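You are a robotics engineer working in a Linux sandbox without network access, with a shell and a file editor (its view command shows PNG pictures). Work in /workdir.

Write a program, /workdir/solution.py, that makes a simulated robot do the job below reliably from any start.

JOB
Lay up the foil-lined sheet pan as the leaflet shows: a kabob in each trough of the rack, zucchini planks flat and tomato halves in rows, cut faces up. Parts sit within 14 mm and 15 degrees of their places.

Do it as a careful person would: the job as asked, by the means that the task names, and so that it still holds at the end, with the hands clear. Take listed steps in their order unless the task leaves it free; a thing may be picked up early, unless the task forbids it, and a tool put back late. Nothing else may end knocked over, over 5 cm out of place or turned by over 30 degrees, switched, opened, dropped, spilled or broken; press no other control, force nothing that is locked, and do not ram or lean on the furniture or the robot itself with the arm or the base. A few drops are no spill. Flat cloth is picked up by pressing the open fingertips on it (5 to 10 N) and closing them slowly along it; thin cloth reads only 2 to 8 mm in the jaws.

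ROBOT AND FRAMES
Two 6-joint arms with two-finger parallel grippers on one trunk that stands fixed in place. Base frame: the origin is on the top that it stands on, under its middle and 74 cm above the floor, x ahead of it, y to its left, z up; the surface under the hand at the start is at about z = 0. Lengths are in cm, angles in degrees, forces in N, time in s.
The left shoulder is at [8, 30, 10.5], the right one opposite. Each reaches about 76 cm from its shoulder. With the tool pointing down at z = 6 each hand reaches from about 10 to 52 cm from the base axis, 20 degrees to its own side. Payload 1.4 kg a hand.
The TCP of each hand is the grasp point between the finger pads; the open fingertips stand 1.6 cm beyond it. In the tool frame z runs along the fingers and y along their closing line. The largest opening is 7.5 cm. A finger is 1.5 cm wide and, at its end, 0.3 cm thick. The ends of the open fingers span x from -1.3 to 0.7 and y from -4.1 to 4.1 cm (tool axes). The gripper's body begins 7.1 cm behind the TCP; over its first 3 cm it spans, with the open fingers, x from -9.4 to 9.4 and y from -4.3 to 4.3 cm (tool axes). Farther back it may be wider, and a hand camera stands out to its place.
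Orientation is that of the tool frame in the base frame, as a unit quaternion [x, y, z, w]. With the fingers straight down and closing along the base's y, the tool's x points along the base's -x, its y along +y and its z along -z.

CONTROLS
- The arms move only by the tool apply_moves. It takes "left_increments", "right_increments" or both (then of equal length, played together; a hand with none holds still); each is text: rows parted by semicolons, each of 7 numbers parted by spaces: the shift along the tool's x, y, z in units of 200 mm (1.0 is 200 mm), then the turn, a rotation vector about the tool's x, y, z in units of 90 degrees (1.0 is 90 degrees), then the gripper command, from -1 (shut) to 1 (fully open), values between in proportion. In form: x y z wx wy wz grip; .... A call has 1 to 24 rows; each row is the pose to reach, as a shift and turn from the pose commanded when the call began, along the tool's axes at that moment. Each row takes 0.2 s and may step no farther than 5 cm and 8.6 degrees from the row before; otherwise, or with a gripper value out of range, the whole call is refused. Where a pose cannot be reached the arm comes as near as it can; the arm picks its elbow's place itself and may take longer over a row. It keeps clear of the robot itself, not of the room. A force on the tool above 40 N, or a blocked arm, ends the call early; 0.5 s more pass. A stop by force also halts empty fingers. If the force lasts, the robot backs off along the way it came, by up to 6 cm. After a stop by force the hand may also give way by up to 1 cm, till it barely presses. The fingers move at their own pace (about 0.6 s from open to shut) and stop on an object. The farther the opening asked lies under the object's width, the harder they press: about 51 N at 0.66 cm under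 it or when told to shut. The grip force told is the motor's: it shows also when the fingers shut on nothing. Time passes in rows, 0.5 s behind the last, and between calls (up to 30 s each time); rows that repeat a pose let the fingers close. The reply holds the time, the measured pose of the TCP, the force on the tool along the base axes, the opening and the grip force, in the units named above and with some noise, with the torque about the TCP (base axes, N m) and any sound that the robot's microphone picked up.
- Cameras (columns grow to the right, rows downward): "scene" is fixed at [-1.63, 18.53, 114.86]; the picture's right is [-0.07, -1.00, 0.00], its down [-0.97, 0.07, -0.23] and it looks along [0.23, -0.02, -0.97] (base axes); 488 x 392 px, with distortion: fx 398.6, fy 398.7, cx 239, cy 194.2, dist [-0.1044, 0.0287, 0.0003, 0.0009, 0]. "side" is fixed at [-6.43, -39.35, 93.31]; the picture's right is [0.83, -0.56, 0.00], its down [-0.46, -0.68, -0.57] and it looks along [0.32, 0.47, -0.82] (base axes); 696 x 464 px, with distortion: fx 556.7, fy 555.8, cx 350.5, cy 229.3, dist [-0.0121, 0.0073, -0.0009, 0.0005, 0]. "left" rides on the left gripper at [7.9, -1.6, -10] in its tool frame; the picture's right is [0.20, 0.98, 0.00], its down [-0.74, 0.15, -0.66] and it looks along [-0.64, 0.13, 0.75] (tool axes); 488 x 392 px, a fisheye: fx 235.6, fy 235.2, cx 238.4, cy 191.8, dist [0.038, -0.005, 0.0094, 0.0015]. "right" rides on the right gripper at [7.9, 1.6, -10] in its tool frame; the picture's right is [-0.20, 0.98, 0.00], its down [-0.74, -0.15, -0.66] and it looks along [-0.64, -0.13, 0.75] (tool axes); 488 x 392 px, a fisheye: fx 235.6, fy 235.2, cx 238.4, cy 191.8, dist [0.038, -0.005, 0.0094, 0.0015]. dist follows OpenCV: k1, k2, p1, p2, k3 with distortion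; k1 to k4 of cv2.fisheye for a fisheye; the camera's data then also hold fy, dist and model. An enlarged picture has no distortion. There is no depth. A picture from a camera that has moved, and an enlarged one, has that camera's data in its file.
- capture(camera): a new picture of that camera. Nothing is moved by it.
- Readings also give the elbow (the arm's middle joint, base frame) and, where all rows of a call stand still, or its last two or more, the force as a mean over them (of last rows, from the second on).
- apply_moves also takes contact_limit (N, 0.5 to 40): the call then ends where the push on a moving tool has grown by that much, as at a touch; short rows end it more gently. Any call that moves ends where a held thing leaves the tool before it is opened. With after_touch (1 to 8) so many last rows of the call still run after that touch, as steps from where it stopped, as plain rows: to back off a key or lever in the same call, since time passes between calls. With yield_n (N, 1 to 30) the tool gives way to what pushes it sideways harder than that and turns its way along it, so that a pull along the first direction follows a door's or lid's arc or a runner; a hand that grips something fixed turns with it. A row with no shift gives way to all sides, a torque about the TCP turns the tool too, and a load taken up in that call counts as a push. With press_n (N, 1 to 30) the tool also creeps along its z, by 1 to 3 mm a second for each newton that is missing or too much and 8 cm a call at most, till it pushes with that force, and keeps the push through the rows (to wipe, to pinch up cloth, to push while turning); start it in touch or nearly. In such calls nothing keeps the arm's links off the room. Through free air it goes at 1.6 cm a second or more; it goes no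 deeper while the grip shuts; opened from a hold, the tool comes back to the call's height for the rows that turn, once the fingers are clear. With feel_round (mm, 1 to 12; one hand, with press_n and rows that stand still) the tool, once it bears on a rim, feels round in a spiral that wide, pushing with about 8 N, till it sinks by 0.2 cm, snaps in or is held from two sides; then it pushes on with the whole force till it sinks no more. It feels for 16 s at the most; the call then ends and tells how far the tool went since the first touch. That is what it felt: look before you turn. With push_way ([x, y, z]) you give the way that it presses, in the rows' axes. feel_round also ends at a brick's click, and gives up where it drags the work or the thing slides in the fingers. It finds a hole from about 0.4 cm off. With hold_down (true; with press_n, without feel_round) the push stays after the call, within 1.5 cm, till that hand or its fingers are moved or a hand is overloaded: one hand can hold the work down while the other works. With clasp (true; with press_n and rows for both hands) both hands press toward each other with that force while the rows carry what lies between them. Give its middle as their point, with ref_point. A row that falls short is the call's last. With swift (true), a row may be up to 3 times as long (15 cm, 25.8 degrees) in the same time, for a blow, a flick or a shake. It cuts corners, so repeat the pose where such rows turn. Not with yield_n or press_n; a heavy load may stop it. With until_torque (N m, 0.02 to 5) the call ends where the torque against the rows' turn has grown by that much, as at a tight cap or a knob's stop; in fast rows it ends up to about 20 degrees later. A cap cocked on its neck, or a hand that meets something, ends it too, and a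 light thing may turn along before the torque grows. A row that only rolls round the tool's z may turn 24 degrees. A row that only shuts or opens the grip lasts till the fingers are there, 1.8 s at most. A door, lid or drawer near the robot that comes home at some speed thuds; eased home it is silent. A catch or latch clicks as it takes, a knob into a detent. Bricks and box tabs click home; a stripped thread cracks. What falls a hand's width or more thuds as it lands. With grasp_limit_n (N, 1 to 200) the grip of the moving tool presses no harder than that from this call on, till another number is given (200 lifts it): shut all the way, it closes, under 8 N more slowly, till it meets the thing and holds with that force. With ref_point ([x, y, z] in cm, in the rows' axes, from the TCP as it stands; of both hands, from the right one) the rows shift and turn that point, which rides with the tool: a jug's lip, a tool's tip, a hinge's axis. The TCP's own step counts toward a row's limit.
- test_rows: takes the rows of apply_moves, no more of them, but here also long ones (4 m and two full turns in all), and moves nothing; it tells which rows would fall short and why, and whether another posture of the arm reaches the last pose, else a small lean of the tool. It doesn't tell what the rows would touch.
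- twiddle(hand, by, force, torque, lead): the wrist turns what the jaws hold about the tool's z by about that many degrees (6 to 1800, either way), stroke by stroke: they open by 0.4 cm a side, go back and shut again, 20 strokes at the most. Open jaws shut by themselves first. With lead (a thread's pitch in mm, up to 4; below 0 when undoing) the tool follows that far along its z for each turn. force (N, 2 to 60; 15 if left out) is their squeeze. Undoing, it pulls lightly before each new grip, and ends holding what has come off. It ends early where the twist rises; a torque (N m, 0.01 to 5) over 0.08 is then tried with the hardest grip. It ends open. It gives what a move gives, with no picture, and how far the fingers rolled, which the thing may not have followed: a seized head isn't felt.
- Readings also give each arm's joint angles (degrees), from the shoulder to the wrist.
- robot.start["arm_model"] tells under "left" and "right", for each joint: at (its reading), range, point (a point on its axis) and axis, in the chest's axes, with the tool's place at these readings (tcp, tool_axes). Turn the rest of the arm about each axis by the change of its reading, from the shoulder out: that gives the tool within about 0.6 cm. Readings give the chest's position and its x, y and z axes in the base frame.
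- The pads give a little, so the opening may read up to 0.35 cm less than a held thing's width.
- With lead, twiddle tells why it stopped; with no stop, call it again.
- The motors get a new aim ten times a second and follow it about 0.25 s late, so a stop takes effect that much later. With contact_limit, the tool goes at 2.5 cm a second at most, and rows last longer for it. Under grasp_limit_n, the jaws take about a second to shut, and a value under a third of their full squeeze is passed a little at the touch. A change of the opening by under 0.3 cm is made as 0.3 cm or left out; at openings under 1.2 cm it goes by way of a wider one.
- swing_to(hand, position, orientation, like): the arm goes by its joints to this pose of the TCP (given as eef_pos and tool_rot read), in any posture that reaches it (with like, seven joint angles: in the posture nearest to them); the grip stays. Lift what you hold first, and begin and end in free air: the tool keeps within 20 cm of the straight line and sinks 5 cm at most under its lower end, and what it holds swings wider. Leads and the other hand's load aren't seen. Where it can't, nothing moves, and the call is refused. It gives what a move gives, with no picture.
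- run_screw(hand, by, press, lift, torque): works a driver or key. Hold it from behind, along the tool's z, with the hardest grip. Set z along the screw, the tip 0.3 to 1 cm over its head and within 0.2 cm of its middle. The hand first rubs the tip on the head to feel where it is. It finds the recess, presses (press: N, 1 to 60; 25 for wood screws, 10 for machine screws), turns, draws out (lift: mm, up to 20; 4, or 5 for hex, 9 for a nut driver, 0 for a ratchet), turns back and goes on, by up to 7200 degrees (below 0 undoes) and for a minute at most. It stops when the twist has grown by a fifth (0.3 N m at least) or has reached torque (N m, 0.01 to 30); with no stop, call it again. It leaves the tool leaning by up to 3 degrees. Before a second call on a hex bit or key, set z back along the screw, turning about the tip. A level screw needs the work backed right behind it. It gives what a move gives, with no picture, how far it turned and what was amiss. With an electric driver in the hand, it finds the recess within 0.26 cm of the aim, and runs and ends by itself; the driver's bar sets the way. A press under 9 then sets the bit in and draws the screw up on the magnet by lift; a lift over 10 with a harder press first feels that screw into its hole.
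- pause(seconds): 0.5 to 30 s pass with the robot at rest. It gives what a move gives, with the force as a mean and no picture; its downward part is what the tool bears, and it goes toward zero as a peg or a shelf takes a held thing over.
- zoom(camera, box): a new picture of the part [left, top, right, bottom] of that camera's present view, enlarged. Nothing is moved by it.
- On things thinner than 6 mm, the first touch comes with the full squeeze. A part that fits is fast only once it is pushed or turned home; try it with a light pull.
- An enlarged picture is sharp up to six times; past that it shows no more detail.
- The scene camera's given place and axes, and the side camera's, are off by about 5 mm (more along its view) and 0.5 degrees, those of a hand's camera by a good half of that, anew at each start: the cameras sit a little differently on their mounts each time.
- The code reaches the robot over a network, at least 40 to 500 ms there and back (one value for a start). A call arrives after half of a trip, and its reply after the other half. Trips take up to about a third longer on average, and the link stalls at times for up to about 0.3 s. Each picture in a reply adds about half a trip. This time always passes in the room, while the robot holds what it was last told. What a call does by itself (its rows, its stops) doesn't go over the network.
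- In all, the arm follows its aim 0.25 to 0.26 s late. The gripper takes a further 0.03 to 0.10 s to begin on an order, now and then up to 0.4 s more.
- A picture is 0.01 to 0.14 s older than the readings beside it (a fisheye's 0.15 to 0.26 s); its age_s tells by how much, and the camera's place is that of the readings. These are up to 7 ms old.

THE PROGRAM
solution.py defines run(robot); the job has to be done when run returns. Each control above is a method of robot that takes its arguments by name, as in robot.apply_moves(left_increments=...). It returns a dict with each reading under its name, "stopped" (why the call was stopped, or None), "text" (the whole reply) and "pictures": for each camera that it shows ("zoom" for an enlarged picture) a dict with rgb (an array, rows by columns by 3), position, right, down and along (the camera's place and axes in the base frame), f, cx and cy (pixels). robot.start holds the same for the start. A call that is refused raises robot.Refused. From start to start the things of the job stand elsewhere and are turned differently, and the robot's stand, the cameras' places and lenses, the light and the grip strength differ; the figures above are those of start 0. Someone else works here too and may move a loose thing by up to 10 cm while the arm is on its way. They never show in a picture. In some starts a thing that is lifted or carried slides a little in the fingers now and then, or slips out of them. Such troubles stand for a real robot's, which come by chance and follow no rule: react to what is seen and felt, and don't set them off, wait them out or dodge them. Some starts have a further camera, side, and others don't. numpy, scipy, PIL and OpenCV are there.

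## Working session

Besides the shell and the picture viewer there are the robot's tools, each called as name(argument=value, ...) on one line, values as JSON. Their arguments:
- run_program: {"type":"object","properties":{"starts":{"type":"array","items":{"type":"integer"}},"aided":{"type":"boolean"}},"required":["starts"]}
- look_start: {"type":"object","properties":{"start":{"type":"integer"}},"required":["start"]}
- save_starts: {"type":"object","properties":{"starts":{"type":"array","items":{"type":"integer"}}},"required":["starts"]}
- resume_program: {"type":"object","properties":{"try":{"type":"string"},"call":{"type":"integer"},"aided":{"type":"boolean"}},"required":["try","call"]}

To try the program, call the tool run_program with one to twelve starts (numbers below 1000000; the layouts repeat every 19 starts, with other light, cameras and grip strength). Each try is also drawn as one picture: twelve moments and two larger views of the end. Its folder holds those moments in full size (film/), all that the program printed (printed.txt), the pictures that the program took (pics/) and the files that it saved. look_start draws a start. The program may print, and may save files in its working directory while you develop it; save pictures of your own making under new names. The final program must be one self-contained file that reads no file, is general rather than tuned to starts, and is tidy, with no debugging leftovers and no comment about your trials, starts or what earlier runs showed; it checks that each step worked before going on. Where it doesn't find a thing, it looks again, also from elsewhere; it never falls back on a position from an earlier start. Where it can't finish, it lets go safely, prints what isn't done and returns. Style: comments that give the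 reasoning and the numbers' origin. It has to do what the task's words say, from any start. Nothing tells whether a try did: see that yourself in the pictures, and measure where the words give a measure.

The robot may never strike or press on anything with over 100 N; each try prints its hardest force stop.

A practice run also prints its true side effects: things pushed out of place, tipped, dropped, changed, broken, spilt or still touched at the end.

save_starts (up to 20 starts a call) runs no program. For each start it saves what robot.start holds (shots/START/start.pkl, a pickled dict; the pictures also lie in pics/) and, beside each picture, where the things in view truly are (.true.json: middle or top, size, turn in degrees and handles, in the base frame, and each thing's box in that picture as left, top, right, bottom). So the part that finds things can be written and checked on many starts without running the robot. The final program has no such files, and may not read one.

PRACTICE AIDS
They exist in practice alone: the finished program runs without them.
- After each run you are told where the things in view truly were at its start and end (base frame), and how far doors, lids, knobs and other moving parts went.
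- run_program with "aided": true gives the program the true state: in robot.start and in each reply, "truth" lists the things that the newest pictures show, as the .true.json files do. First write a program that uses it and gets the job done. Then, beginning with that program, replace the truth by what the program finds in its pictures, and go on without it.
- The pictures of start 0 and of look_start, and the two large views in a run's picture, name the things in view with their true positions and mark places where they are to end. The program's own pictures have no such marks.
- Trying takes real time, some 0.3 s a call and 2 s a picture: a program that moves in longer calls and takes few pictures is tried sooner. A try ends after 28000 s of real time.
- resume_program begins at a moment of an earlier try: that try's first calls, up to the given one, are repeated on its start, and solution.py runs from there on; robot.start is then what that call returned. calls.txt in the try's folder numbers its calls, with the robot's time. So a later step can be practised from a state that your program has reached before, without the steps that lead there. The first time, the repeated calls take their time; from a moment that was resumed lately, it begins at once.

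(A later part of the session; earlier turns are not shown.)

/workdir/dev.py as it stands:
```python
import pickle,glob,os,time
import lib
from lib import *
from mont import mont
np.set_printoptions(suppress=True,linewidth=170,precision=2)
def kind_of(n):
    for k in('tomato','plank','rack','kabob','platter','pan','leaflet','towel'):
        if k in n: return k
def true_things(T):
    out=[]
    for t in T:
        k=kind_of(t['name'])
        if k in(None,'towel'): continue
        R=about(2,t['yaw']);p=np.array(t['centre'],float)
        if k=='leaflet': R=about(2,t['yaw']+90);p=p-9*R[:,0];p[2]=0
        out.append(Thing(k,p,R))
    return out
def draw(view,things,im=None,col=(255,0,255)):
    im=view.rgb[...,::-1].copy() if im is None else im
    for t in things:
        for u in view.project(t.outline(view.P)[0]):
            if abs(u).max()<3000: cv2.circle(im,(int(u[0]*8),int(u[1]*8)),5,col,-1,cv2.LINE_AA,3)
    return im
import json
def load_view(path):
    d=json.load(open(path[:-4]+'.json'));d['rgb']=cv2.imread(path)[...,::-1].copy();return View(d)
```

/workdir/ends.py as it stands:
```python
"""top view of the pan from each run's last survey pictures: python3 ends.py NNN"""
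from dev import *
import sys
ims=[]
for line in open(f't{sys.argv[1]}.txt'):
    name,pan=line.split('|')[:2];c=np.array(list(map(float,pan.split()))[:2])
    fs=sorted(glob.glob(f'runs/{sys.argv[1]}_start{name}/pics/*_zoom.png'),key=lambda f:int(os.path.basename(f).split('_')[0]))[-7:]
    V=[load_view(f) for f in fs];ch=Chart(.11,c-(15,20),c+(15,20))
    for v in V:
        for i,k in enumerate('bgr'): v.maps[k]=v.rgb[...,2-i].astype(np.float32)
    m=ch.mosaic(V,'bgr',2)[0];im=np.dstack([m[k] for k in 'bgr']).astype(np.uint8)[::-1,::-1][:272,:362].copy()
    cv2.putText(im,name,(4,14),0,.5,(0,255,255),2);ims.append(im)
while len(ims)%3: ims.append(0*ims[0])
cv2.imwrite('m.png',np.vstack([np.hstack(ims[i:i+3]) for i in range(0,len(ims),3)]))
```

```bash
cd /workdir && cat > t080.txt <<E
2010|37.8 -1.9 1
2011|38.4 6.4 -3
2012|27.8 -2.9 -4
2013|32.4 18.0 0
2014|25.8 19.0 1
2015|33.9 7.5 -3
2016|35.3 8.7 -6
2017|39.1 -3.2 -1
2018|37.1 3.2 3
E
python3 ends.py 080; cp m.png ends080.png; cat src/p6*.py
```

```text
# ---------------------------------------------------------------- the job

# Places in the pan's frame (x away from the robot, y to the left), measured off the leaflet's
# drawing "from above". The kabobs' places are the rack's troughs.
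PLACES = {'rack': [(0, 8.5)],
          'plank': [(x, -3.65) for x in (7.4, 2.47, -2.47, -7.4)],
          'tomato': [(x, -11.8) for x in (6.5, 0, -6.5)]}
COUNT = {'rack': 1, 'kabob': 4, 'plank': 4, 'tomato': 3}
# The grip's least opening and its force (N). Food dents from 7 N, and the jaws pass a low limit
# at the touch; an opening 0.6 cm under the width bounds that, and still lets a loss be felt.
SQUEEZE = {'rack': (2.6, 30), 'kabob': (2.5, 5), 'plank': (3.1, 5)}
TOUCH = 8           # N; well above what the joints' friction shows in a slow move
# Where the arms wait (see Hand.station). Stretched backwards, the right one as far as the wall lets
# it, they hide next to nothing even from a scene camera that stands far to one side.
WAITING = {'left': (138, 48, 13, 33), 'right': (140, 35, 13, 25)}
OTHER_PARKS = ((20, 36, 13, 12), (65, 18, 13, 4))       # for looking again: ahead, and spread to the sides
ROUNDS = 60         # twelve moves do the job; the rest is for relays and mishaps


class Job:
    def __init__(self, robot):
        self.robot = robot
        self.hands = [Hand(robot, side) for side in ('left', 'right')]
        self.scene = View(robot.start['pictures']['scene'])
        self.things, self.towel = [], np.zeros((0, 3))
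        self.expected = []                              # the things as they were before this survey
        self.moves = collections.Counter()              # made so far for each step
        self.failed = []                                # where the things lay whose moves went wrong
        self.refuted = np.zeros((0, 3))                 # where a close look did not find the thing
        self.close_view = None                          # that look, if it ended the last move
        self.hindered = None                            # the thing for which the last move made room

    def all(self, kind):
        return [thing for thing in self.things if thing.kind == kind]

    def last(self, kind):
        return [thing for thing in self.expected if thing.kind == kind]

    def others(self, thing):
        return [other for other in self.things if other is not thing]

    def relief(self, without=None):
        return Relief(self.others(without), self.towel)

    def failed_before(self, thing):
        return any(norm(spot - thing.p) < 2 for spot in self.failed)

    # ---- looking

    def zoom(self, centre, half):
        """An enlarged scene picture of the counter round the centre."""
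        uv = self.scene.project(np.c_[grid((-1, 1), (-1, 1)) * half + centre, np.full(4, 2.)])
        frame = np.array(self.scene.free.shape[::-1])
        size = frame * min((np.ptp(uv, axis=0) / frame).max(), 1)
        corner = np.clip((uv.min(0) + uv.max(0) - size) / 2, 0, frame - size)
        box = [int(value) for value in (*corner, *(corner + size))]
        return View(self.robot.zoom(camera='scene', box=box)['pictures']['zoom'])

    def overview(self, park=None):
        self.park_both(park)
        return [self.zoom((x, y), (24, 28)) for x in (14, 52) for y in (-36, 6, 48)]

    def survey(self):
        """Finds everything afresh."""
        views = self.overview()
        self.expected, self.things = self.things, []
        self.towel = self.note(views)
        if self.close_view is not None:
            self.note([self.close_view])
            self.close_view = None

    def credible(self, thing):
        """Food rates 0.6 to 0.9, less if it is partly hidden or glares. The towel's red checks rate
        up to 0.3 from afar and 0.5 from near by."""
        if (norm(np.vstack([self.towel, self.refuted])[:, :2] - thing.p[:2]) < 2).any():
            return thing.quality > .6
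        expected = any(norm(other.p - thing.p) < 1.2 for other in self.last(thing.kind))
        return thing.quality > (.25 if expected else .4)

    def note(self, views):
        """Adds what the views show and is not known yet. Returns the points that the towel covers."""
        if not self.all('pan'):
            self.things = find_trays(views)
            for old, new in zip(self.last('pan'), self.all('pan')):
                motion = np.r_[new.p - old.p, turn_vector(new.R @ old.R.T)]        # a moved pan takes its load along
                self.expected = [thing.moved(motion, old.p) if old.covers(thing.p) else thing
                                 for thing in self.expected]
            # A shelf may hide the leaflet from the scene camera; it is then kept as a hand saw it.
            in_sight = [card for pan in self.all('pan') for card in find_leaflet(views, pan, .8)]
            self.things += in_sight or self.last('leaflet')
        for expected in [] if self.all('rack') else self.last('rack') + [None]:
            # A close picture of where the rack should be, or else of wherever it seems to be.
            rough = expected or find_rack(views, self.things, Chart(.2, (0, -24), (64, 76)), range(0, 180, 3))[0]
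            close = self.zoom(rough.p[:2], (15, 15))
            rack, match = find_rack([close], self.things, Chart(.08, rough.p[:2] - 16, rough.p[:2] + 16),
                                    rough.yaw + np.arange(-4, 4.1, .8), expected)
            dbg_rack(self, close, rack, match, self.things)                                    #D
            if match > (1.4 if expected else 1.1):
                self.things.append(rack)
                break
        known = [thing for thing in self.things if thing.kind in FOOD]
        food, towel = find_food(views, self.things, self.credible)
        for thing in food:
            # Off the pan, a thing may have been half hidden and misjudged; a much better sighting wins.
            rivals = [other for other in known if other.covers(thing.p) or thing.covers(other.p)]
            if all(thing.quality > other.quality + .2 and not any(pan.covers(other.p) for pan in self.all('pan'))
                   for other in rivals):
                self.things = [other for other in self.things if other not in rivals] + [thing]
        dbg_survey(self, views)                                                                #D
        return towel

    def pan_moved(self):
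        """Whether the scene camera shows the pan elsewhere now. An arm may hide a good part of it."""
        pan = self.all('pan')[0]
        found = find_trays([self.zoom(pan.p[:2], (24, 28))])
        log('  pan check', [np.round(thing.p - pan.p, 1) for thing in found if thing.kind == 'pan'])  #D
        return any(thing.kind == 'pan' and norm(thing.p - pan.p) > .8 for thing in found)

    def other_views(self):
        """Views from elsewhere: with the arms parked differently, then from each hand all round it."""
        for park in OTHER_PARKS:
            yield self.overview(park)
        for hand, other in (self.hands, self.hands[::-1]):
            self.park(other)
            for azimuth, (radius, yaw) in itertools.product((-70, -25, 20, 65), ((20, -80), (30, 0))):
                if self.look_from(hand, *hand.station(azimuth, radius, 18, 20, yaw)):
                    view = hand.picture()
                    hand.locate(view, self.things)
                    yield [hand.in_room(view)]

    def search(self, kind):
        """Yields at once, and then, with the arms parked, whenever looking on brings up more of the kind."""
        yield
        log('SEARCH', kind)                                                                    #D
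        for views in self.other_views():
            before = set(self.all(kind))
            self.note(views)
            if set(self.all(kind)) - before:
                self.park_both()
                yield
        self.park_both()

    # ---- moving

    def travel(self, hand, p, R, relief, load=None):
        """Through the air to the pose; with a load it goes slowly."""
        poses = route(hand, hand.pose(), (p, R), relief, hand.width, load)
        if poses is None:
            raise Stopped('there is no clear way')
        hand.follow(poses[1:-1:2] + poses[-1:] if load is None else poses, 3.8 if load is None else 2.2)

    def look_from(self, hand, p, R):
        """Takes the empty hand there, if it can."""
        relief = self.relief()
        if relief.body_room(hand.side, p, R).min() < 1:
            return False
        try:
            self.travel(hand, p, R, relief)
        except Stopped:
            return False
        return True

    def park(self, hand, park=None):
        """Takes the hand out of the scene camera's way. If that fails, it only hides a little more."""
        station = hand.station(*(park or WAITING[hand.side]))
        with contextlib.suppress(Stopped):
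            if norm(hand.pose()[0] - station[0]) > 3 and not self.look_from(hand, *station):
                p, R = hand.pose()                      # from a tight spot, the way out is backwards
                hand.follow([(p + back(R, 4), R)], 1.)
                self.travel(hand, *station, self.relief())
            if hand.grip < 1:
                hand.jaws(OPEN)                         # after a grip, the jaws are exact again only from here

    def park_both(self, park=None):
        for hand in self.hands:
            self.park(hand, park)

    def calibrate(self):
        """Each hand looks at its platter and the pan from a few sides, to learn the arm's errors."""
        pan, views = self.all('pan')[0], []
        for hand in self.hands:
            foot = FOOT_AXIS[hand.side]
            platter = min(self.all('platter') or [pan], key=lambda thing: norm(thing.p - foot))
            between = (platter.p + pan.p) / 2
            for centre, yaw, tilt in ((platter.p, 0, 0), (platter.p, 70, 10), (between, 0, 20), (between, -70, 0)):
                away = (centre - foot)[:2]
                p = np.r_[foot[:2] + away * np.clip(norm(away), 24, 38) / norm(away), 10]
                if self.look_from(hand, p, tool_axes(heading(away) + yaw, tilt)):
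                    view = hand.picture()
                    hand.locate(view, self.things)
                    views.append(hand.in_room(view))
            self.park(hand)
        if not self.all('leaflet'):
            self.things += find_leaflet(views, pan, .5)

    def approach(self, thing, grasp):
        """Brings the hand to 0.7 cm short of the grasp. Returns the thing and the grasp's pose as
        the hand's camera has corrected them."""
        hand, kind = grasp.hand, thing.kind
        hand.jaws(grasp.opening)
        self.travel(hand, grasp.p + back(grasp.R, HOVER), grasp.R, self.relief())
        view = hand.picture()
        hand.locate(view, self.things)
        view = hand.in_room(view)
        slack = spread([.2, .2, .1], [1, 1, 1.5]) if kind == 'rack' else spread([.5, .5, .15], [1.5, 1.5, 5])
        if thing.R[2, 2] < .9999:                       # on an edge, its height and tilt are only guessed
            slack = slack + spread([0, 0, .25], [3, 3, 0])
        motion = best_fit(view, [thing], thing.p, slack, 4)[0]
        seen = thing.moved(motion, thing.p)
        support = view.support(seen)[0]
        dbg_seen(hand, view, seen, motion, support)                                            #D
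        # A long thing keeps half of its outline when it is shifted lengthwise. What was surveyed
        # here twice is just hard to see.
        if support < (.32 if self.failed_before(thing) else .5):
            self.close_view = view
            if support < .2:
                self.refuted = np.vstack([self.refuted, thing.p])
            raise Stopped('it is not where it was seen')
        swing = about(2, 0 if kind == 'tomato' else np.degrees(motion[5]))
        p, R = seen.p + swing @ (grasp.p - thing.p), swing @ grasp.R
        hand.arrive(p + back(R, HOVER - 1), R, .2, 1.5)
        hand.arrive(p + back(R, .7), R, .2, 1., contact_limit=TOUCH)
        dbg_force(hand, p + back(R, .7))                                                       #D
        return seen, p, R

    def nudge(self, plan):
        """Pushes the thing along with the fingertips. Should it jam, they stop before they dent it."""
        hand = plan.take.hand
        _, p, R = self.approach(plan.thing, plan.take)
        hand.arrive(p, R, .12, .5, contact_limit=TOUCH)
        dbg_force(hand, p)                                                                     #D
        hand.follow([(p + plan.put.p - plan.take.p, R)], .3, contact_limit=5)
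        dbg_force(hand, plan.put.p)                                                            #D
        hand.distrust(plan.take.p, plan.take.R)         # if it did not help, another push is tried next
        self.things = self.others(plan.thing) + [plan.place]
        self.let_go(hand)

    def take(self, thing, grasp):
        """Picks the thing up. Returns its pose in the tool's frame."""
        hand, kind = grasp.hand, thing.kind
        seen, p, R = self.approach(thing, grasp)
        hand.arrive(p, R, .12, .5, contact_limit=TOUCH)
        dbg_force(hand, p)                                                                     #D
        if kind == 'tomato':
            hand.creep(GRIPS[kind][0])
        else:
            hand.jaws(*SQUEEZE[kind])
        log('shut', hand.width, hand.force)                                                    #D
        if not hand.holds():
            raise Stopped('the jaws closed on nothing')
        p, R = hand.pose()
        held = seen.moved(np.r_[np.zeros(5), np.radians(grasp.skew)], p + R[:, 2]).seen_from(p, R)
        held.p[1] = -grasp.style.across                 # the jaws centre it
        hand.follow([(p + LIFT * UP, R), (p + LIFT * UP + back(R, HOVER - LIFT), R)], 1.)
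        return self.inspect(hand, held)[0]

    def inspect(self, hand, held):
        """How the thing lies in the fingers now, and the view with the thing masked out."""
        if not hand.holds():
            raise Stopped('it slipped out of the fingers')
        view = hand.picture()
        guess, pads = Thing(held.kind, held.p + hand.finger_shift(), held.R), hand.finger_shift() + [0, 0, .7]
        slack = spread([.3, .15, .2], [3, 3, 1]) if held.kind == 'rack' else spread([.5, .12, .3], [5, 8, 3])
        motion = best_fit(view, [guess], pads, slack, 6)[0]
        seen = guess.moved(motion, pads)
        support = view.support(seen)[0]
        dbg_seen(hand, view, seen, motion, support)                                            #D
        if support > .4:
            held = Thing(held.kind, seen.p - hand.finger_shift(), seen.R)
        return held, view.masked(seen.hull())

    def put(self, thing, held, grasp, place):
        """Carries the held thing to the place and lets it go there."""
        hand, relief = grasp.hand, self.relief(thing)
        p, R = release_pose(held, grasp, place, relief)
        self.travel(hand, p + HOVER * UP, R, relief, held)
        if not self.failed_before(thing) and self.pan_moved():
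            raise Stopped('the pan has been moved')
        held, view = self.inspect(hand, held)
        hand.locate(view, self.others(thing))
        p, R = release_pose(held, grasp, place, relief)
        hand.arrive(p + (HOVER - .5) * UP, R, .2, 1.5)
        hand.arrive(p + .7 * UP, R, .2, 1., contact_limit=TOUCH)
        dbg_force(hand, p + .7 * UP)                                                           #D
        with contextlib.suppress(Stopped):              # a touch this low is the seat itself
            hand.arrive(p, R, .12, .5, contact_limit=TOUCH)
        dbg_force(hand, p)                                                                     #D
        self.things = self.others(thing) + [place]
        self.let_go(hand)

    def let_go(self, hand):
        """Opens just enough not to touch the neighbours, and draws back along the fingers."""
        hand.jaws(hand.width + .7)
        log('opened', hand.width)                                                              #D
        p, R = hand.pose()
        hand.follow([(p + back(R, max(7 - p[2], 1)), R)], 1.2)

    def carry_out(self, plan):
        """Makes the move. After a mishap the hand ends empty and clear, ready for a new survey."""
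        hand, held = plan.take.hand, None
        try:
            if plan.take.style is None:
                return self.nudge(plan)
            held = self.take(plan.thing, plan.take)
            self.put(plan.thing, held, plan.put, plan.place)
        except Stopped as reason:
            print(f'The {plan.thing.kind} needs another try: {reason}.')
            self.failed.append(plan.thing.p)
            hand.distrust(plan.take.p, plan.take.R)
            if held is not None and hand.holds():
                hand.distrust(plan.put.p, plan.put.R)
                with contextlib.suppress(Stopped):      # back where it came from
                    return self.put(plan.thing, held, plan.take, plan.thing)
            with contextlib.suppress(Stopped):
                if hand.holds():                        # or at least down onto whatever is below
                    p, R = hand.pose()
                    hand.follow([(np.r_[p[:2], plan.take.p[2]], R)], .5, contact_limit=4)
            with contextlib.suppress(Stopped):
                self.let_go(hand)

    # ---- deciding

    def places(self, kind):
        pan = self.all('pan')[0]
        if kind == 'kabob':
            rack = self.all('rack')[0]
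            spots = sorted((rack.p + y * rack.R[:, 1] for y in ROWS), key=lambda p: -p[0])
            return [rest([pan, rack], kind, p[:2], rack.yaw) for p in spots]
        return [rest([pan], kind, (pan.p + pan.R @ [x, y, 0])[:2], pan.yaw + 90) for x, y in PLACES[kind]]

    def state(self, kind):
        """The step's empty places, far ones first, and its things that are not in place.

        While a step is in hand, its things must lie well within the 1.4 cm and 15 degrees that
        are allowed. Later on, or after some tries, only what is near those limits is mended.
        """
        gone_on = any(self.moves[later] for later in STEPS[STEPS.index(kind) + 1:])
        fussy = self.moves[kind] < COUNT[kind] + 5 and not gone_on
        shift, degrees = ((.6, 3) if fussy else (1.1, 6)) if kind == 'rack' else ((.8, 9) if fussy else (1.15, 12))

        def fits(thing, place):
            return (norm((thing.p - place.p)[:2]) < shift
                    and (kind == 'tomato' or abs(wrap(thing.yaw - place.yaw, 180)) < degrees))

        places, things = self.places(kind), self.all(kind)
        return ([place for place in places if not any(fits(thing, place) for thing in things)],
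                [thing for thing in things if not any(fits(thing, place) for place in places)])

    def lost(self, kind, places):
        """Whether a thing that lay on one of the places is nowhere to be seen now. Glare may hide
        it, so it has to be found before anything is put there."""
        gone = [old for old in self.last(kind) if all(norm(old.p - new.p) > 2 for new in self.all(kind))]
        return len(self.all(kind)) < COUNT[kind] and any(crowding(gone, place, 0) for place in places)

    def ways(self, plan):
        """A few poses of the move's way to the thing, and of its way on; None where there is no clear one."""
        hand, take, put = plan.take.hand, plan.take, plan.put
        above = take.p + back(take.R, HOVER), take.R
        there = route(hand, hand.pose(), above, self.relief(), take.opening)
        onward = there and route(hand, above, (put.p + HOVER * UP, put.R), self.relief(plan.thing), take.opening,
                                 plan.thing.seen_from(take.p, take.R))
        # A little lower than planned, since the close look will still shift the grasp.
        return (there and [*thinned(there, 10), (take.p - .3 * UP, take.R)],
                onward and [above, *thinned(onward, 10), (put.p, put.R)])

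    def choose(self, make_plans, *arguments):
        """The best plan that has a clear way and that the robot would follow, or else nearly.

        A grasp that fails these tests is dearer from then on, so planning anew brings up other ones.
        """
        nearly = None
        for _ in range(30):
            options = cheapest_first(make_plans(*arguments))[:6]
            if not options:
                break
            for plan in options:
                hand, opening = plan.take.hand, plan.take.opening + .8
                there, onward = self.ways(plan)
                if onward and hand.would_reach(there + onward, opening):
                    return plan
                faulty = plan.put if there and hand.would_reach(there, opening) else plan.take
                log('  doubtful', plan.thing.p, np.array(plan.take.style), np.array(tool_angles(faulty.R)), faulty is plan.put, plan.cost, bool(there), bool(onward))  #D
                hand.distrust(faulty.p, faulty.R)
                if onward:
                    nearly = nearly or plan
                    break
        return nearly

    def deliveries(self, loose, empty):
        """Plans that bring a loose thing towards an empty place."""
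        for thing in loose:
            things = self.others(thing)
            free = [place for place in empty if not crowding(things, place, .2)]
            if free and not (thing.kind == 'rack' and crowding(things, thing, .1)):
                # Filling from the far side, the hand never has to pass over what it has laid.
                place = min(free, key=lambda place: norm(place.p - thing.p))
                place = place if norm(place.p - thing.p) < 4 else free[0]
                ground = self.hands, things, self.relief(thing), thing
                options = plans(*ground, place)[:12]
                # A thin plank slips from an awkward grip. A kabob is easier to hold, and rolls when pushed.
                pushable = thing.kind == 'plank' or thing.kind == 'kabob' and (self.failed_before(thing) or not options)
                if pushable and all(plan.take.cost > 2 for plan in options):
                    options += nudges(*ground)
                for plan in options:
                    yield plan._replace(cost=plan.cost + norm(thing.p - place.p) / 10)

    def removals(self, hindrances, spots, margin):
        """Plans that put one of the hindrances aside, clear of the spots."""
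        for thing in hindrances:
            yield from plans(self.hands, self.others(thing), self.relief(thing), thing, None,
                             lambda aside: not crowding(spots, aside, margin + 1))[:4]

    def plan_step(self, empty, loose):
        """The next move of a step: a thing to an empty place, or else a hindrance out of its way."""
        plan = self.choose(self.deliveries, loose, empty)
        for margin, thing in itertools.product((.2, 1.5, 4., 12.), loose):
            if plan is not None:
                break
            spots = [thing] + empty
            near = {other for spot in spots for other in crowding(self.others(thing), spot, margin)
                    if other.kind in FOOD}
            cleared = copy.copy(self)
            cleared.things = [other for other in self.things if other not in near]
            if near and cleared.choose(cleared.deliveries, [thing], empty):
                self.hindered = thing
                plan = self.choose(self.removals, near, spots, margin)
        return plan

    def next_move(self):
        """The next move in the leaflet's order. None if all is done, or nothing more can be."""
        hindered, self.hindered = self.hindered, None
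        if hindered is not None and self.all('rack'):   # it goes first, or its hindrance would come back
            empty, loose = self.state(hindered.kind)
            loose = [thing for thing in loose if norm(thing.p - hindered.p) < 3]
            if empty and loose:
                return self.plan_step(empty, loose)
        for kind in STEPS:
            for _ in self.search(kind):
                empty, loose = self.state(kind)
                if not empty:
                    break
                plan = None if self.lost(kind, empty) else self.plan_step(empty, loose)
                if plan is not None:
                    self.moves[kind] += 1
                    return plan
            else:
                return None
        return None

    def work(self):
        for number in range(ROUNDS + 1):
            self.survey()
            if not any(self.all('pan') for _ in self.search('pan')):
                return print('The pan is not to be seen.')
            if number == 0:
                self.calibrate()
                continue
            plan = self.next_move() if number < ROUNDS else None
            if plan is None:
                return
            log('MOVE', plan.thing.kind, plan.thing.p, plan.thing.yaw, '->', plan.place.p, plan.take.hand.side, np.array(plan.take.style), 'lean', tool_angles(plan.take.R)[2], 'skew', plan.take.skew, plan.take.opening, plan.take.cost, plan.put.cost)  #D
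            self.carry_out(plan)

    def report(self):
        ready = self.all('pan') and self.all('rack')
        lacking = {kind: len(self.state(kind)[0]) if ready else COUNT[kind] for kind in STEPS}
        if any(lacking.values()):
            print('Not in place: ' + ', '.join(f'{count} x {kind}' for kind, count in lacking.items() if count))
        else:
            print('The pan is laid up as the leaflet shows.')


def run(robot):
    job = Job(robot)
    job.work()
    job.report()
```

View /workdir/ends080.png

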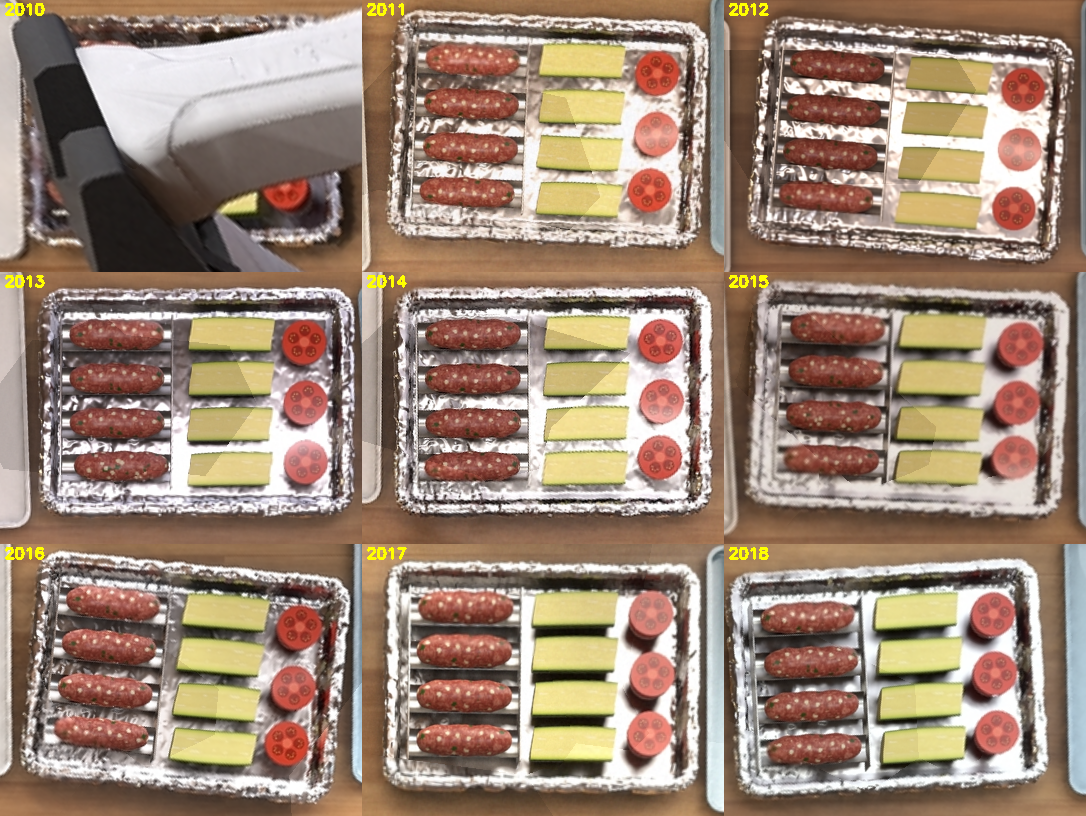

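View /workdir/runs/080_start2010/film.png

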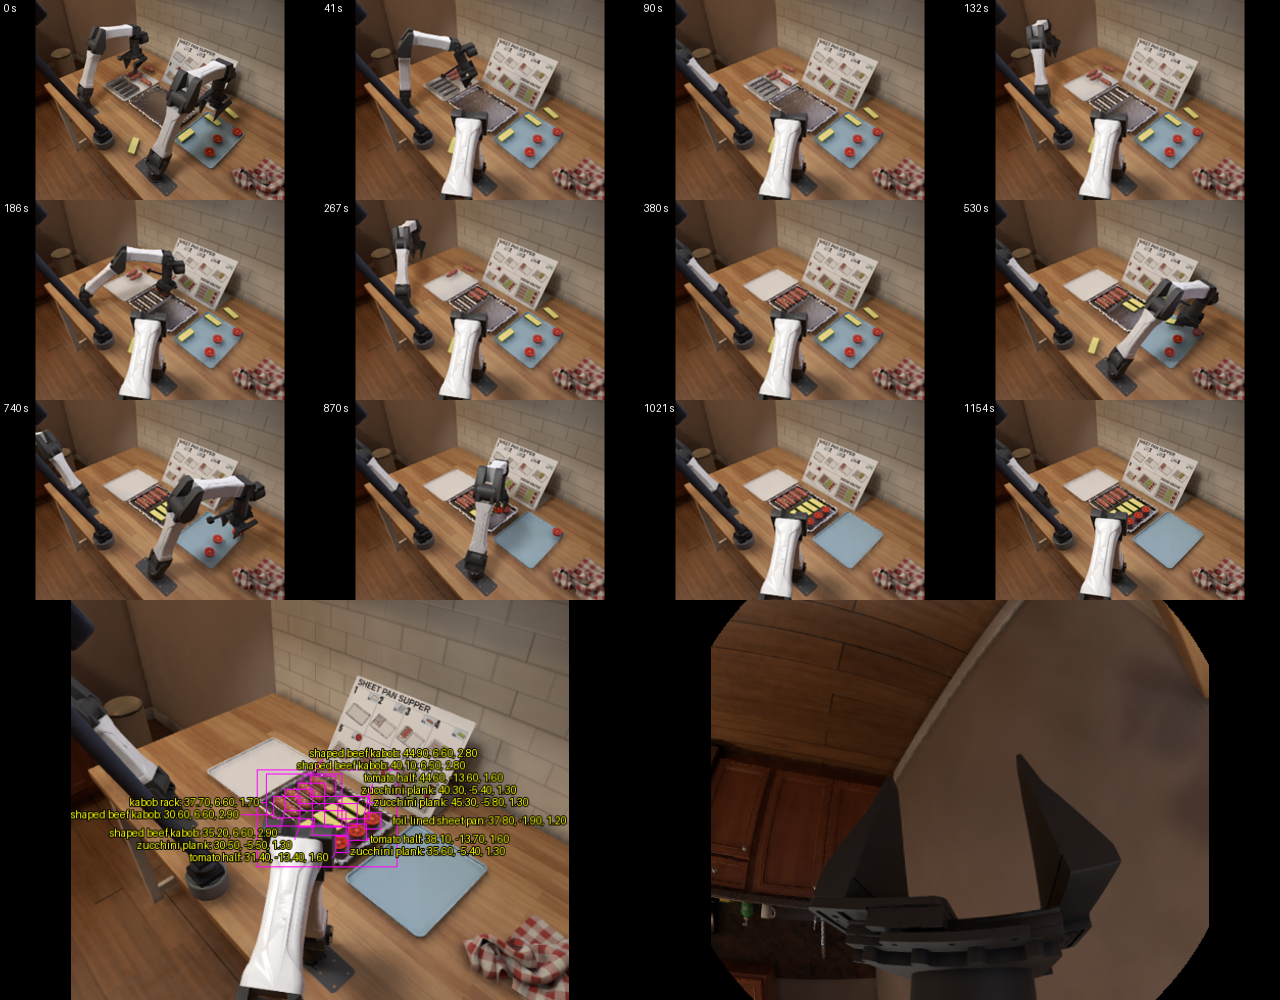

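```bash
cd /workdir && python3 rp.py 080_start2010 45 84 124 162 197 236 274 309 353 389 437 487 537 589; cat src/p3*.py
```

```text
45 kab(46.9 22.3 92 q0.82) kab(59.6 33.7 100 q0.82) kab(46.2 31.1 1 q0.75) kab(46.7 36.5 4 q0.74) lea(57.3 -3.2 0 q1.00) pan(38.3 -2.1 1 q1.00) pla(31.6 -25.4 -2 q0.90) pla(49.7 -28.7 85 q0.90) pla(61.9 -32.4 76 q0.89) pla(39.5 -33.7 87 q1.00) pla(39.2 28.4 90 q1.00) rac(32.6 28.0 1 q1.00) tom(31.3 -39.7 0 q0.87) tom(40.5 -37.9 0 q0.83) tom(51.3 -42.3 0 q0.81) towel 7306
84 kab(46.9 22.3 92 q0.83) kab(59.6 33.7 100 q0.82) kab(46.2 31.1 1 q0.75) kab(46.7 36.5 4 q0.73) lea(57.3 -3.2 0 q1.00) pan(38.3 -2.3 0 q1.00) pla(31.6 -25.4 -2 q0.90) pla(49.7 -28.7 85 q0.89) pla(61.9 -32.4 76 q0.88) pla(39.5 -33.7 87 q1.00) pla(39.2 28.4 90 q1.00) rac(38.1 6.1 90 q1.00) tom(31.3 -39.7 0 q0.87) tom(40.5 -37.9 0 q0.83) tom(51.3 -42.3 0 q0.82) towel 7126
124 kab(59.6 33.7 100 q0.82) kab(45.4 6.3 91 q0.81) kab(46.2 31.1 0 q0.75) kab(46.7 36.5 4 q0.74) lea(57.3 -3.2 0 q1.00) pan(38.3 -2.2 1 q1.00) pla(31.6 -25.4 -2 q0.90) pla(49.7 -28.7 85 q0.90) pla(61.9 -32.4 76 q0.89) pla(39.5 -33.7 87 q1.00) pla(39.2 28.4 90 q1.00) rac(38.1 6.2 90 q1.00) tom(31.3 -39.7 0 q0.87) tom(40.5 -37.9 0 q0.84) tom(51.3 -42.3 0 q0.82) towel 7147
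162 kab(59.6 33.7 100 q0.82) kab(40.6 6.3 91 q0.82) kab(45.4 6.3 91 q0.81) kab(46.7 36.4 4 q0.79) lea(57.3 -3.2 0 q1.00) pan(38.3 -2.3 0 q1.00) pla(31.6 -25.4 -2 q0.90) pla(49.7 -28.7 85 q0.90) pla(61.9 -32.4 76 q0.89) pla(39.5 -33.7 87 q1.00) pla(39.2 28.4 90 q1.00) rac(38.1 6.2 90 q1.00) tom(31.3 -39.7 0 q0.87) tom(40.5 -37.9 0 q0.83) tom(51.3 -42.3 0 q0.82) towel 7400
197 kab(35.9 6.6 91 q0.87) kab(40.6 6.3 91 q0.83) kab(59.6 33.7 100 q0.81) kab(45.4 6.3 91 q0.81) lea(57.3 -3.2 0 q1.00) pan(38.3 -2.3 0 q1.00) pla(31.6 -25.4 -2 q0.90) pla(49.7 -28.7 85 q0.90) pla(61.9 -32.4 76 q0.89) pla(39.5 -33.7 87 q1.00) pla(39.2 28.5 90 q1.00) rac(38.1 6.2 90 q1.00) tom(31.3 -39.7 0 q0.87) tom(40.5 -37.9 0 q0.83) tom(51.3 -42.3 0 q0.82) towel 7112
236 kab(35.9 6.6 91 q0.88) kab(31.1 6.4 91 q0.87) kab(40.6 6.3 91 q0.83) kab(45.4 6.3 91 q0.81) lea(57.3 -3.2 0 q1.00) pan(38.3 -2.3 0 q1.00) pla(31.6 -25.4 -2 q0.90) pla(49.7 -28.7 85 q0.89) pla(61.9 -32.4 76 q0.89) pla(39.5 -33.7 87 q1.00) pla(39.2 28.5 90 q1.00) rac(38.1 6.2 90 q1.00) tom(31.3 -39.7 0 q0.87) tom(40.5 -37.9 0 q0.83) tom(51.3 -42.3 0 q0.82) towel 7142
274 kab(35.9 6.5 91 q0.88) kab(31.1 6.4 91 q0.87) kab(40.6 6.3 91 q0.83) kab(45.4 6.3 91 q0.81) lea(57.3 -3.2 0 q1.00) pan(38.3 -2.1 0 q1.00) pla(45.6 -6.2 90 q0.90) pla(31.6 -25.4 -2 q0.90) pla(61.9 -32.4 76 q0.89) pla(39.5 -33.7 87 q1.00) pla(39.2 28.5 90 q1.00) rac(38.1 6.3 90 q1.00) tom(31.3 -39.7 0 q0.87) tom(40.5 -37.9 0 q0.83) tom(51.3 -42.3 0 q0.82) towel 7128
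309 kab(35.9 6.5 91 q0.88) kab(31.1 6.4 91 q0.86) kab(40.6 6.3 91 q0.82) kab(45.4 6.3 91 q0.81) lea(57.3 -3.2 0 q1.00) pan(38.3 -2.0 1 q1.00) pla(40.7 -5.7 90 q0.91) pla(45.6 -6.2 90 q0.89) pla(61.9 -32.4 76 q0.89) pla(39.4 -34.1 89 q1.00) pla(39.2 28.5 90 q1.00) rac(38.1 6.2 90 q1.00) tom(31.3 -39.7 0 q0.86) tom(40.5 -37.9 0 q0.84) tom(51.3 -42.3 0 q0.83) towel 7141
353 kab(35.9 6.5 91 q0.88) kab(31.1 6.4 91 q0.86) kab(40.6 6.3 91 q0.83) kab(45.4 6.2 91 q0.81) lea(57.3 -3.2 0 q1.00) pan(38.3 -2.0 0 q1.00) pla(46.6 -32.5 89 q0.91) pla(40.7 -5.7 90 q0.91) pla(45.6 -6.2 90 q0.90) pla(39.4 -34.1 89 q1.00) pla(39.2 28.5 90 q1.00) rac(38.1 6.2 90 q1.00) tom(31.3 -39.7 0 q0.87) tom(40.5 -37.9 0 q0.84) tom(51.3 -42.3 0 q0.83) towel 7097
389 kab(35.9 6.5 91 q0.88) kab(31.1 6.4 91 q0.86) kab(40.6 6.3 91 q0.83) kab(45.4 6.2 91 q0.81) lea(57.3 -3.2 0 q1.00) pan(38.3 -2.0 1 q1.00) pla(40.7 -5.7 90 q0.90) pla(45.6 -6.2 90 q0.90) pla(36.0 -5.7 90 q0.75) pla(39.4 -34.1 89 q1.00) pla(39.2 28.5 90 q1.00) rac(38.1 6.1 90 q1.00) tom(31.3 -39.7 0 q0.87) tom(51.3 -42.3 0 q0.84) tom(40.5 -37.9 0 q0.83) towel 7164
437 kab(35.9 6.5 91 q0.88) kab(31.1 6.4 91 q0.86) kab(40.6 6.3 91 q0.83) kab(45.4 6.2 91 q0.81) lea(57.3 -3.2 0 q1.00) pan(38.3 -2.0 1 q1.00) pla(40.7 -5.7 90 q0.91) pla(45.6 -6.2 90 q0.90) pla(36.0 -5.7 90 q0.68) pla(39.4 -34.1 89 q1.00) pla(39.2 28.5 90 q1.00) rac(38.1 6.1 90 q1.00) tom(31.3 -39.7 0 q0.87) tom(40.5 -37.9 0 q0.84) tom(51.3 -42.3 0 q0.83) towel 7087
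487 kab(35.9 6.5 91 q0.88) kab(31.1 6.4 91 q0.87) kab(40.6 6.3 91 q0.82) kab(45.4 6.2 91 q0.81) lea(57.3 -3.2 0 q1.00) pan(38.3 -2.1 1 q1.00) pla(40.7 -5.7 90 q0.91) pla(45.6 -6.2 90 q0.90) pla(36.0 -5.7 90 q0.61) pla(39.4 -34.1 89 q1.00) pla(39.2 28.5 90 q1.00) rac(38.1 6.2 90 q1.00) tom(31.3 -39.7 0 q0.86) tom(45.2 -13.6 0 q0.86) tom(51.3 -42.3 0 q0.84) towel 7127
537 kab(35.9 6.5 91 q0.88) kab(31.1 6.4 91 q0.86) kab(40.6 6.3 91 q0.83) kab(45.4 6.2 91 q0.81) lea(57.3 -3.2 0 q1.00) pan(38.3 -2.2 0 q1.00) pla(40.7 -5.7 90 q0.91) pla(45.6 -6.2 90 q0.89) pla(36.0 -5.7 90 q0.63) pla(39.4 -34.1 89 q1.00) pla(39.2 28.5 90 q1.00) rac(38.1 6.2 90 q1.00) tom(38.8 -13.7 0 q0.87) tom(45.2 -13.6 0 q0.86) tom(51.2 -42.3 0 q0.84) towel 7112
589 kab(35.9 6.5 91 q0.88) kab(31.1 6.4 91 q0.85) kab(40.6 6.3 91 q0.82) kab(45.4 6.2 91 q0.81) kab(35.6 -13.4 11 q0.44) lea(57.3 -3.2 0 q1.00) pan(38.3 -2.2 1 q1.00) pla(40.7 -5.7 90 q0.91) pla(45.6 -6.2 90 q0.89) pla(36.0 -5.7 90 q0.73) pla(39.1 -34.0 89 q1.00) pla(39.2 28.5 90 q1.00) rac(38.1 6.1 90 q1.00) tom(38.8 -13.7 0 q0.87) tom(45.2 -13.6 0 q0.86) towel 7117

# ---------------------------------------------------------------- finding things

class Chart:
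    """A raster over the counter as far as the arms reach; rows run along x, columns along y."""
    LOW, HIGH = np.array([-16., -76.]), np.array([80., 88.])

    def __init__(self, cell, low=LOW, high=HIGH):
        self.cell, self.low = cell, np.array(low, float)
        self.shape = tuple(np.ceil((np.array(high) - self.low) / cell).astype(int))

    def place(self, index):
        return self.low + np.array(index) * self.cell

    def index(self, points):
        return np.clip(np.round((points[..., :2] - self.low) / self.cell).astype(int), 0, np.array(self.shape) - 1)

    def points(self, z):
        return np.dstack([self.place(np.indices(self.shape).transpose(1, 2, 0)), np.full(self.shape, z)])

    def paint(self, points):
        mask = np.zeros(self.shape, np.uint8)
        corners = np.round((points[:, 1::-1] - self.low[::-1]) / self.cell * 8).astype(np.int32)
        cv2.fillConvexPoly(mask, cv2.convexHull(corners), 1, shift=3)
        return mask > 0

    def disc(self, radius):
        n = int(radius / self.cell + .5)
        return cv2.getStructuringElement(cv2.MORPH_ELLIPSE, (2 * n + 1, 2 * n + 1))

    def mosaic(self, views, names, z):
        """The views' maps laid on the plane at height z, each cell from the view it is deepest in,
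        and which cells are seen at all."""
        points, depth = self.points(z), np.zeros(self.shape)
        out = {name: np.zeros(self.shape, np.float32) for name in names}
        for view in views:
            uv = view.project(points)
            margin = view.margin(uv) * (sample(view.free, uv) > .99)
            take = margin > depth
            depth[take] = margin[take]
            for name in names:
                out[name][take] = sample(view.maps[name], uv)[take]
        return out, depth > 0

    def match(self, image, pattern, radius, yaws):
        """Best score and yaw per cell for a pattern (x, y -> weights) that is turned through the yaws."""
        n = int(radius / self.cell)
        x, y = np.mgrid[-n:n + 1, -n:n + 1] * self.cell
        best, best_yaw = np.full(self.shape, -9, np.float32), np.zeros(self.shape)
        for yaw in yaws:
            c, s = np.cos(np.radians(yaw)), np.sin(np.radians(yaw))
            score = cv2.filter2D(image, -1, pattern(c * x + s * y, c * y - s * x).astype(np.float32),
                                 borderType=cv2.BORDER_CONSTANT)
            best_yaw[score > best] = yaw
            best = np.maximum(best, score)
        return best, best_yaw

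    def peaks(self, score, yaws, least, apart, most):
        score = score.copy()
        for _ in range(most):
            i = np.unravel_index(score.argmax(), self.shape)
            if score[i] < least:
                return
            yield self.place(i), yaws[i]
            cv2.circle(score, (int(i[1]), int(i[0])), int(apart / self.cell), -9, -1)


def box_pattern(a, b, radius, inner, outer, weight=1.):
    """A rounded box: the mean over a band inside its edge, less that over a band outside."""
    def pattern(x, y):
        x, y = np.abs(x) - a + radius, np.abs(y) - b + radius
        d = np.hypot(np.maximum(x, 0), np.maximum(y, 0)) + np.minimum(np.maximum(x, y), 0) - radius
        inside, outside = (d > inner[0]) & (d < inner[1]), (d > outer[0]) & (d < outer[1])
        return inside / inside.sum() - weight * outside / outside.sum()
    return pattern


def clearest(views, thing):
    """The view that holds the thing deepest inside its frame."""
    return max(views, key=lambda view: np.sort(view.margin(view.project(thing.hull())))[len(HULL[thing.kind]) // 8])


def settle(views, thing, shift=.6, degrees=5):
    """The thing, slid and turned on its support to suit the picture, and its outline's support."""
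    view = clearest(views, thing)
    cov = spread([shift, shift, .01], [.01, .01, degrees])
    thing = thing.moved(fit(view, [thing], thing.p, cov, (5, 4, 3, 2, 1.5))[0], thing.p)
    support, seen = view.support(thing)
    return thing, support * min(1, seen / .6)


def find_trays(views):
    """The pan by its glittering rim, and the platters as large pale shapes on the wood."""
    chart = Chart(.5)
    maps = chart.mosaic(views, ['pale', 'foil', 'glitter'], 1.5)[0]
    maps['foil'] = (maps['foil'] + maps['glitter']) / 2                 # a platter is pale too
    found = []
    for kind, pattern, radius, yaws, count in (
            ('pan', box_pattern(12.3, 17.2, 1.8, (-1.6, -.2), (.4, 1.8)), 24, range(-44, 45, 3), 1),
            ('platter', box_pattern(11.5, 14.5, 1.8, (-1.8, -.3), (.3, 1.8)), 21, range(0, 180, 3), 2)):
        score, best_yaw = chart.match(maps[COLOUR[kind]], pattern, radius, yaws)
        for pan in found:
            # The platters stand beside the pan. The pale wall behind it would pass for one.
            away = (chart.points(0) - pan.p)[..., :2]
            score[(norm(away) < 13) | (away[..., 0] > 17)] = 0
        for xy, yaw in chart.peaks(score, best_yaw, .35, 18, count):
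            found.append(settle(views, Thing(kind, [*xy, HALF_HEIGHT[kind]], about(2, yaw)), .8, 2)[0])
    return found


def leaflet_pattern(x, y):
    """The foot of the card: pale above its front edge, wood before it and beside its corners."""
    inside = (x > .3) & (x < 2) & (np.abs(y) < 20.5)
    before = (x < -.3) & (x > -2) & (np.abs(y) < 20.5)
    beside = (x > -.3) & (x < 2) & (np.abs(y) > 21.8) & (np.abs(y) < 25)
    return inside / inside.sum() - .7 * before / before.sum() - .3 * beside / beside.sum()


def find_leaflet(views, pan, share):
    """The leaflet in a list, if about that share of its foot is seen.

    It stands right behind the pan. Elsewhere, the wall or a tray on a shelf would pass for it.
    """
    chart, views = Chart(.5), [view.masked(pan.hull()) for view in views]
    score, yaws = chart.match(chart.mosaic(views, ['pale'], .3)[0]['pale'], leaflet_pattern, 26, range(-20, 21, 2))
    behind, beside, _ = np.moveaxis(chart.points(0) - pan.p, -1, 0)
    score[(behind < 13) | (behind > 33) | (np.abs(beside) > 18)] = 0
    return [settle(views, Thing('leaflet', [*xy, 0], about(2, yaw)), .8, 2)[0]
            for xy, yaw in chart.peaks(score, yaws, share, 18, 1)]


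def floor_at(things, points, inset=0.):
    """Height of what a thing would rest on: the counter, a platter, the pan or their rims (less the inset)."""
    z = np.zeros(points.shape[:-1])
    for thing in things:
        if thing.kind in TRAYS:
            a, b, floor, rim, slope = TRAYS[thing.kind]
            q = np.abs(thing.local(points))
            inside = np.minimum(a - q[..., 0], b - q[..., 1])
            z = np.maximum(z, (inside > inset) * (floor + (rim - floor) * (1 - ramp(inside, *slope))))
    return z


SLOPES = grid(*[np.linspace(-.4, .4, 41)] * 2)


def rest(things, kind, xy, yaw):
    """A thing of that kind lying there, as low as it can: tilted where an edge holds up one end."""
    thing = Thing(kind, [*xy, 0], about(2, yaw))
    under = UNDERSIDE[kind]
    points = under @ thing.R.T + thing.p
    z = floor_at(things, points, .4)                    # what overlaps a rim by less is more likely beside it
    for rack in things:
        if rack.kind == 'rack' and kind != 'rack':
            x, y, _ = np.abs(rack.local(points)).T
            top = np.where(np.abs(y[:, None] - ROWS).min(1) < .8, TROUGH_Z, RIM_Z - .1)
            z = np.where((x < 6.3) & (y < 8.7), rack.p[2] + np.where(x > 5.85, 1.3, top), z)
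    slopes = SLOPES if np.ptp(z) > .02 else np.zeros((1, 2))
    heights = (z - under[:, 2] - slopes @ under[:, :2].T).max(1)
    best = (heights + .3 * norm(slopes)).argmin()       # in doubt, level
    return Thing(kind, [*xy, heights[best]], thing.R @ turn([slopes[best, 1], -slopes[best, 0], 0]))


def rack_cues(light, red, high_light, high_red, cell):
    """Maps of the signs that the rack's middle is at a cell, its troughs running down the rows.

    Bright streaks in the troughs are straight edges just like the rims, and stronger. So it also
    counts that the troughs are streaked and smooth (or hold kabobs) and the gaps between them are
    not, and that the end plates end where they should.
    """
    def cells(length):
        return int(length / cell) | 1

    def slope(image):
        return cv2.Sobel(image, -1, 1, 0, ksize=1) / cell

    def soften(strength, half):
        return strength / (strength + half)

    def mean_at(image, rows, columns, width=0):
        image = cv2.blur(image, (cells(width), 1))
        return np.mean([np.roll(image, (-round(r / cell), -round(c / cell)), (0, 1)) for r in rows for c in columns], 0)

    straight = np.abs(cv2.blur(slope(light), (1, cells(10))))
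    sharp = cv2.dilate(np.maximum(straight - cv2.blur(straight, (cells(.7), 1)), 0), np.ones((1, cells(.25))))
    crinkles = soften(np.abs(cv2.GaussianBlur(slope(light.T).T, (0, 0), .1 / cell)), .2)
    rough = cv2.blur(crinkles * (1 - red), (1, cells(9)))
    plates = soften(cv2.dilate(np.abs(cv2.blur(slope(high_light.T).T, (cells(2.2), 1))), np.ones((cells(.4), 1))), .4)
    streaks = np.maximum(soften(straight, .4), cv2.blur(high_red, (1, cells(9))))
    gaps = (-9.4, -4.72, 0, 4.72, 9.4)
    return np.array([mean_at(soften(sharp, .2), [0], np.r_[ROWS - RIM_HALF, ROWS + RIM_HALF]),
                     mean_at(streaks, [0], ROWS, 2.8), mean_at(streaks, [0], gaps, 1.1),
                     mean_at(rough, [0], ROWS, 2.5), mean_at(rough, [0], gaps, 1.3),
                     mean_at(plates, (-6.05, 6.05), (-8.2, -4.7, 0, 4.7, 8.2)),
                     mean_at(plates, (-6.05, 6.05), (-10.9, 10.9))])


RACK_WEIGHTS = np.array([1, 1, -1, -2, 1.5, 1, -.5], np.float32)


def find_rack(views, fixtures, chart, yaws, expected=None):
    """The rack within the chart, and how well it matches. In doubt it is where it is expected."""
    # At the height of the troughs' rims, and at that of the kabobs and the end plates' upper edges.
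    maps = [image for z in (2.05, 3.05) for image in chart.mosaic(views, ['light', 'red'], z)[0].values()]
    size = int(np.hypot(*chart.shape))
    found = []
    for yaw in yaws:
        M = cv2.getRotationMatrix2D((chart.shape[1] / 2, chart.shape[0] / 2), -yaw, 1)
        M[:, 2] += (size - np.array(chart.shape[::-1])) / 2
        turned = [cv2.warpAffine(image, M, (size, size), borderMode=cv2.BORDER_REPLICATE) for image in maps]
        score = np.tensordot(RACK_WEIGHTS, rack_cues(*turned, chart.cell), 1)
        if expected is not None:
            away = norm(np.indices(score.shape).T - M @ [*chart.index(expected.p)[::-1], 1]) * chart.cell
            score += .25 * np.exp(-(away / .55) ** 2 - ((yaw - expected.yaw) / 2.5) ** 2)
        _, best, _, at = cv2.minMaxLoc(score)
        found.append((best, chart.place((cv2.invertAffineTransform(M) @ [*at, 1])[::-1]), yaw))
    best, xy, yaw = max(found, key=lambda item: item[0])
    return settle(views, rest(fixtures, 'rack', xy, yaw), .15, 1)[0], best


def find_food(views, fixtures, credible):
    """Every credible kabob, plank and tomato in sight, and the points that the red-checked towel covers.

    A plank is found by its cut face: seen at a slant, a row of whole planks is one green patch.
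    """
    chart, eye = Chart(.25), views[0].P
    for card in fixtures:
        if card.kind == 'leaflet':                      # it hides things, and its drawings have the food's colours
            views = [view.masked(card.hull()) for view in views]
    maps, seen = chart.mosaic(views, ['red', 'flesh'], 2.)
    candidates = []
    for kind, shape, pattern, yaws in (
            ('tomato', 'tomato', box_pattern(2.4, 2.4, 2.4, (-9, -.4), (.5, 1.1), .7), [0]),
            ('kabob', 'kabob', box_pattern(5.2, 1.55, 1.55, (-9, -.3), (.4, 1.), .7), range(0, 180, 10)),
            ('plank', 'face', box_pattern(4.5, 1.75, .3, (-9, -.3), (.3, .9), .7), range(0, 180, 10))):
        image = maps[COLOUR[shape]]
        guesses = list(chart.peaks(*chart.match(image, pattern, 7, yaws), .3, 3.2, 14))
        # Seen at a slant, a kabob on the rack runs together with its mirror image; so each trough is tried too.
        guesses += [((rack.p + y * rack.R[:, 1])[:2], rack.yaw) for rack in fixtures for y in ROWS
                    if (kind, rack.kind) == ('kabob', 'rack')]
        for xy, yaw in guesses:
            if norm(xy - eye[:2]) > 2 * eye[2]:         # seen too flatly to be trusted
                continue
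            thing = rest(fixtures, kind, xy, yaw)
            thing, support = settle(views, Thing(shape, thing.p, thing.R))
            on_chart = eye + (thing.p - eye) * (eye[2] - 2) / (eye[2] - thing.hull()[:, 2].mean())
            area = chart.paint(on_chart + (thing.hull() - thing.p) * .85)
            thing = rest(fixtures, kind, thing.p[:2], thing.yaw)
            thing.quality = support * image[area].sum() / max(seen[area].sum(), .4 * area.sum(), 1)
            candidates.append(thing)
    food, taken = [], np.zeros(chart.shape, bool)
    for thing in sorted(filter(credible, candidates), key=lambda thing: -thing.quality):
        area = chart.paint(thing.hull())
        if taken[area].mean() < .4:
            food.append(thing)
            taken |= area
    beside = cv2.dilate(taken.astype(np.uint8), chart.disc(2.5)) > 0
    for pan in fixtures:
        if pan.kind == 'pan':                           # the foil mirrors what lies on it
            beside |= chart.paint(pan.hull())
    red = cv2.morphologyEx(((maps['red'] > .6) & ~beside).astype(np.uint8), cv2.MORPH_OPEN, chart.disc(.5))
    count, labels, stats, _ = cv2.connectedComponentsWithStats(cv2.morphologyEx(red, cv2.MORPH_CLOSE, chart.disc(2)))
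    large = [i for i in range(1, count) if stats[i, cv2.CC_STAT_AREA] * chart.cell ** 2 > 60]
    return food, chart.points(0)[np.isin(labels, large) & ~beside]
```

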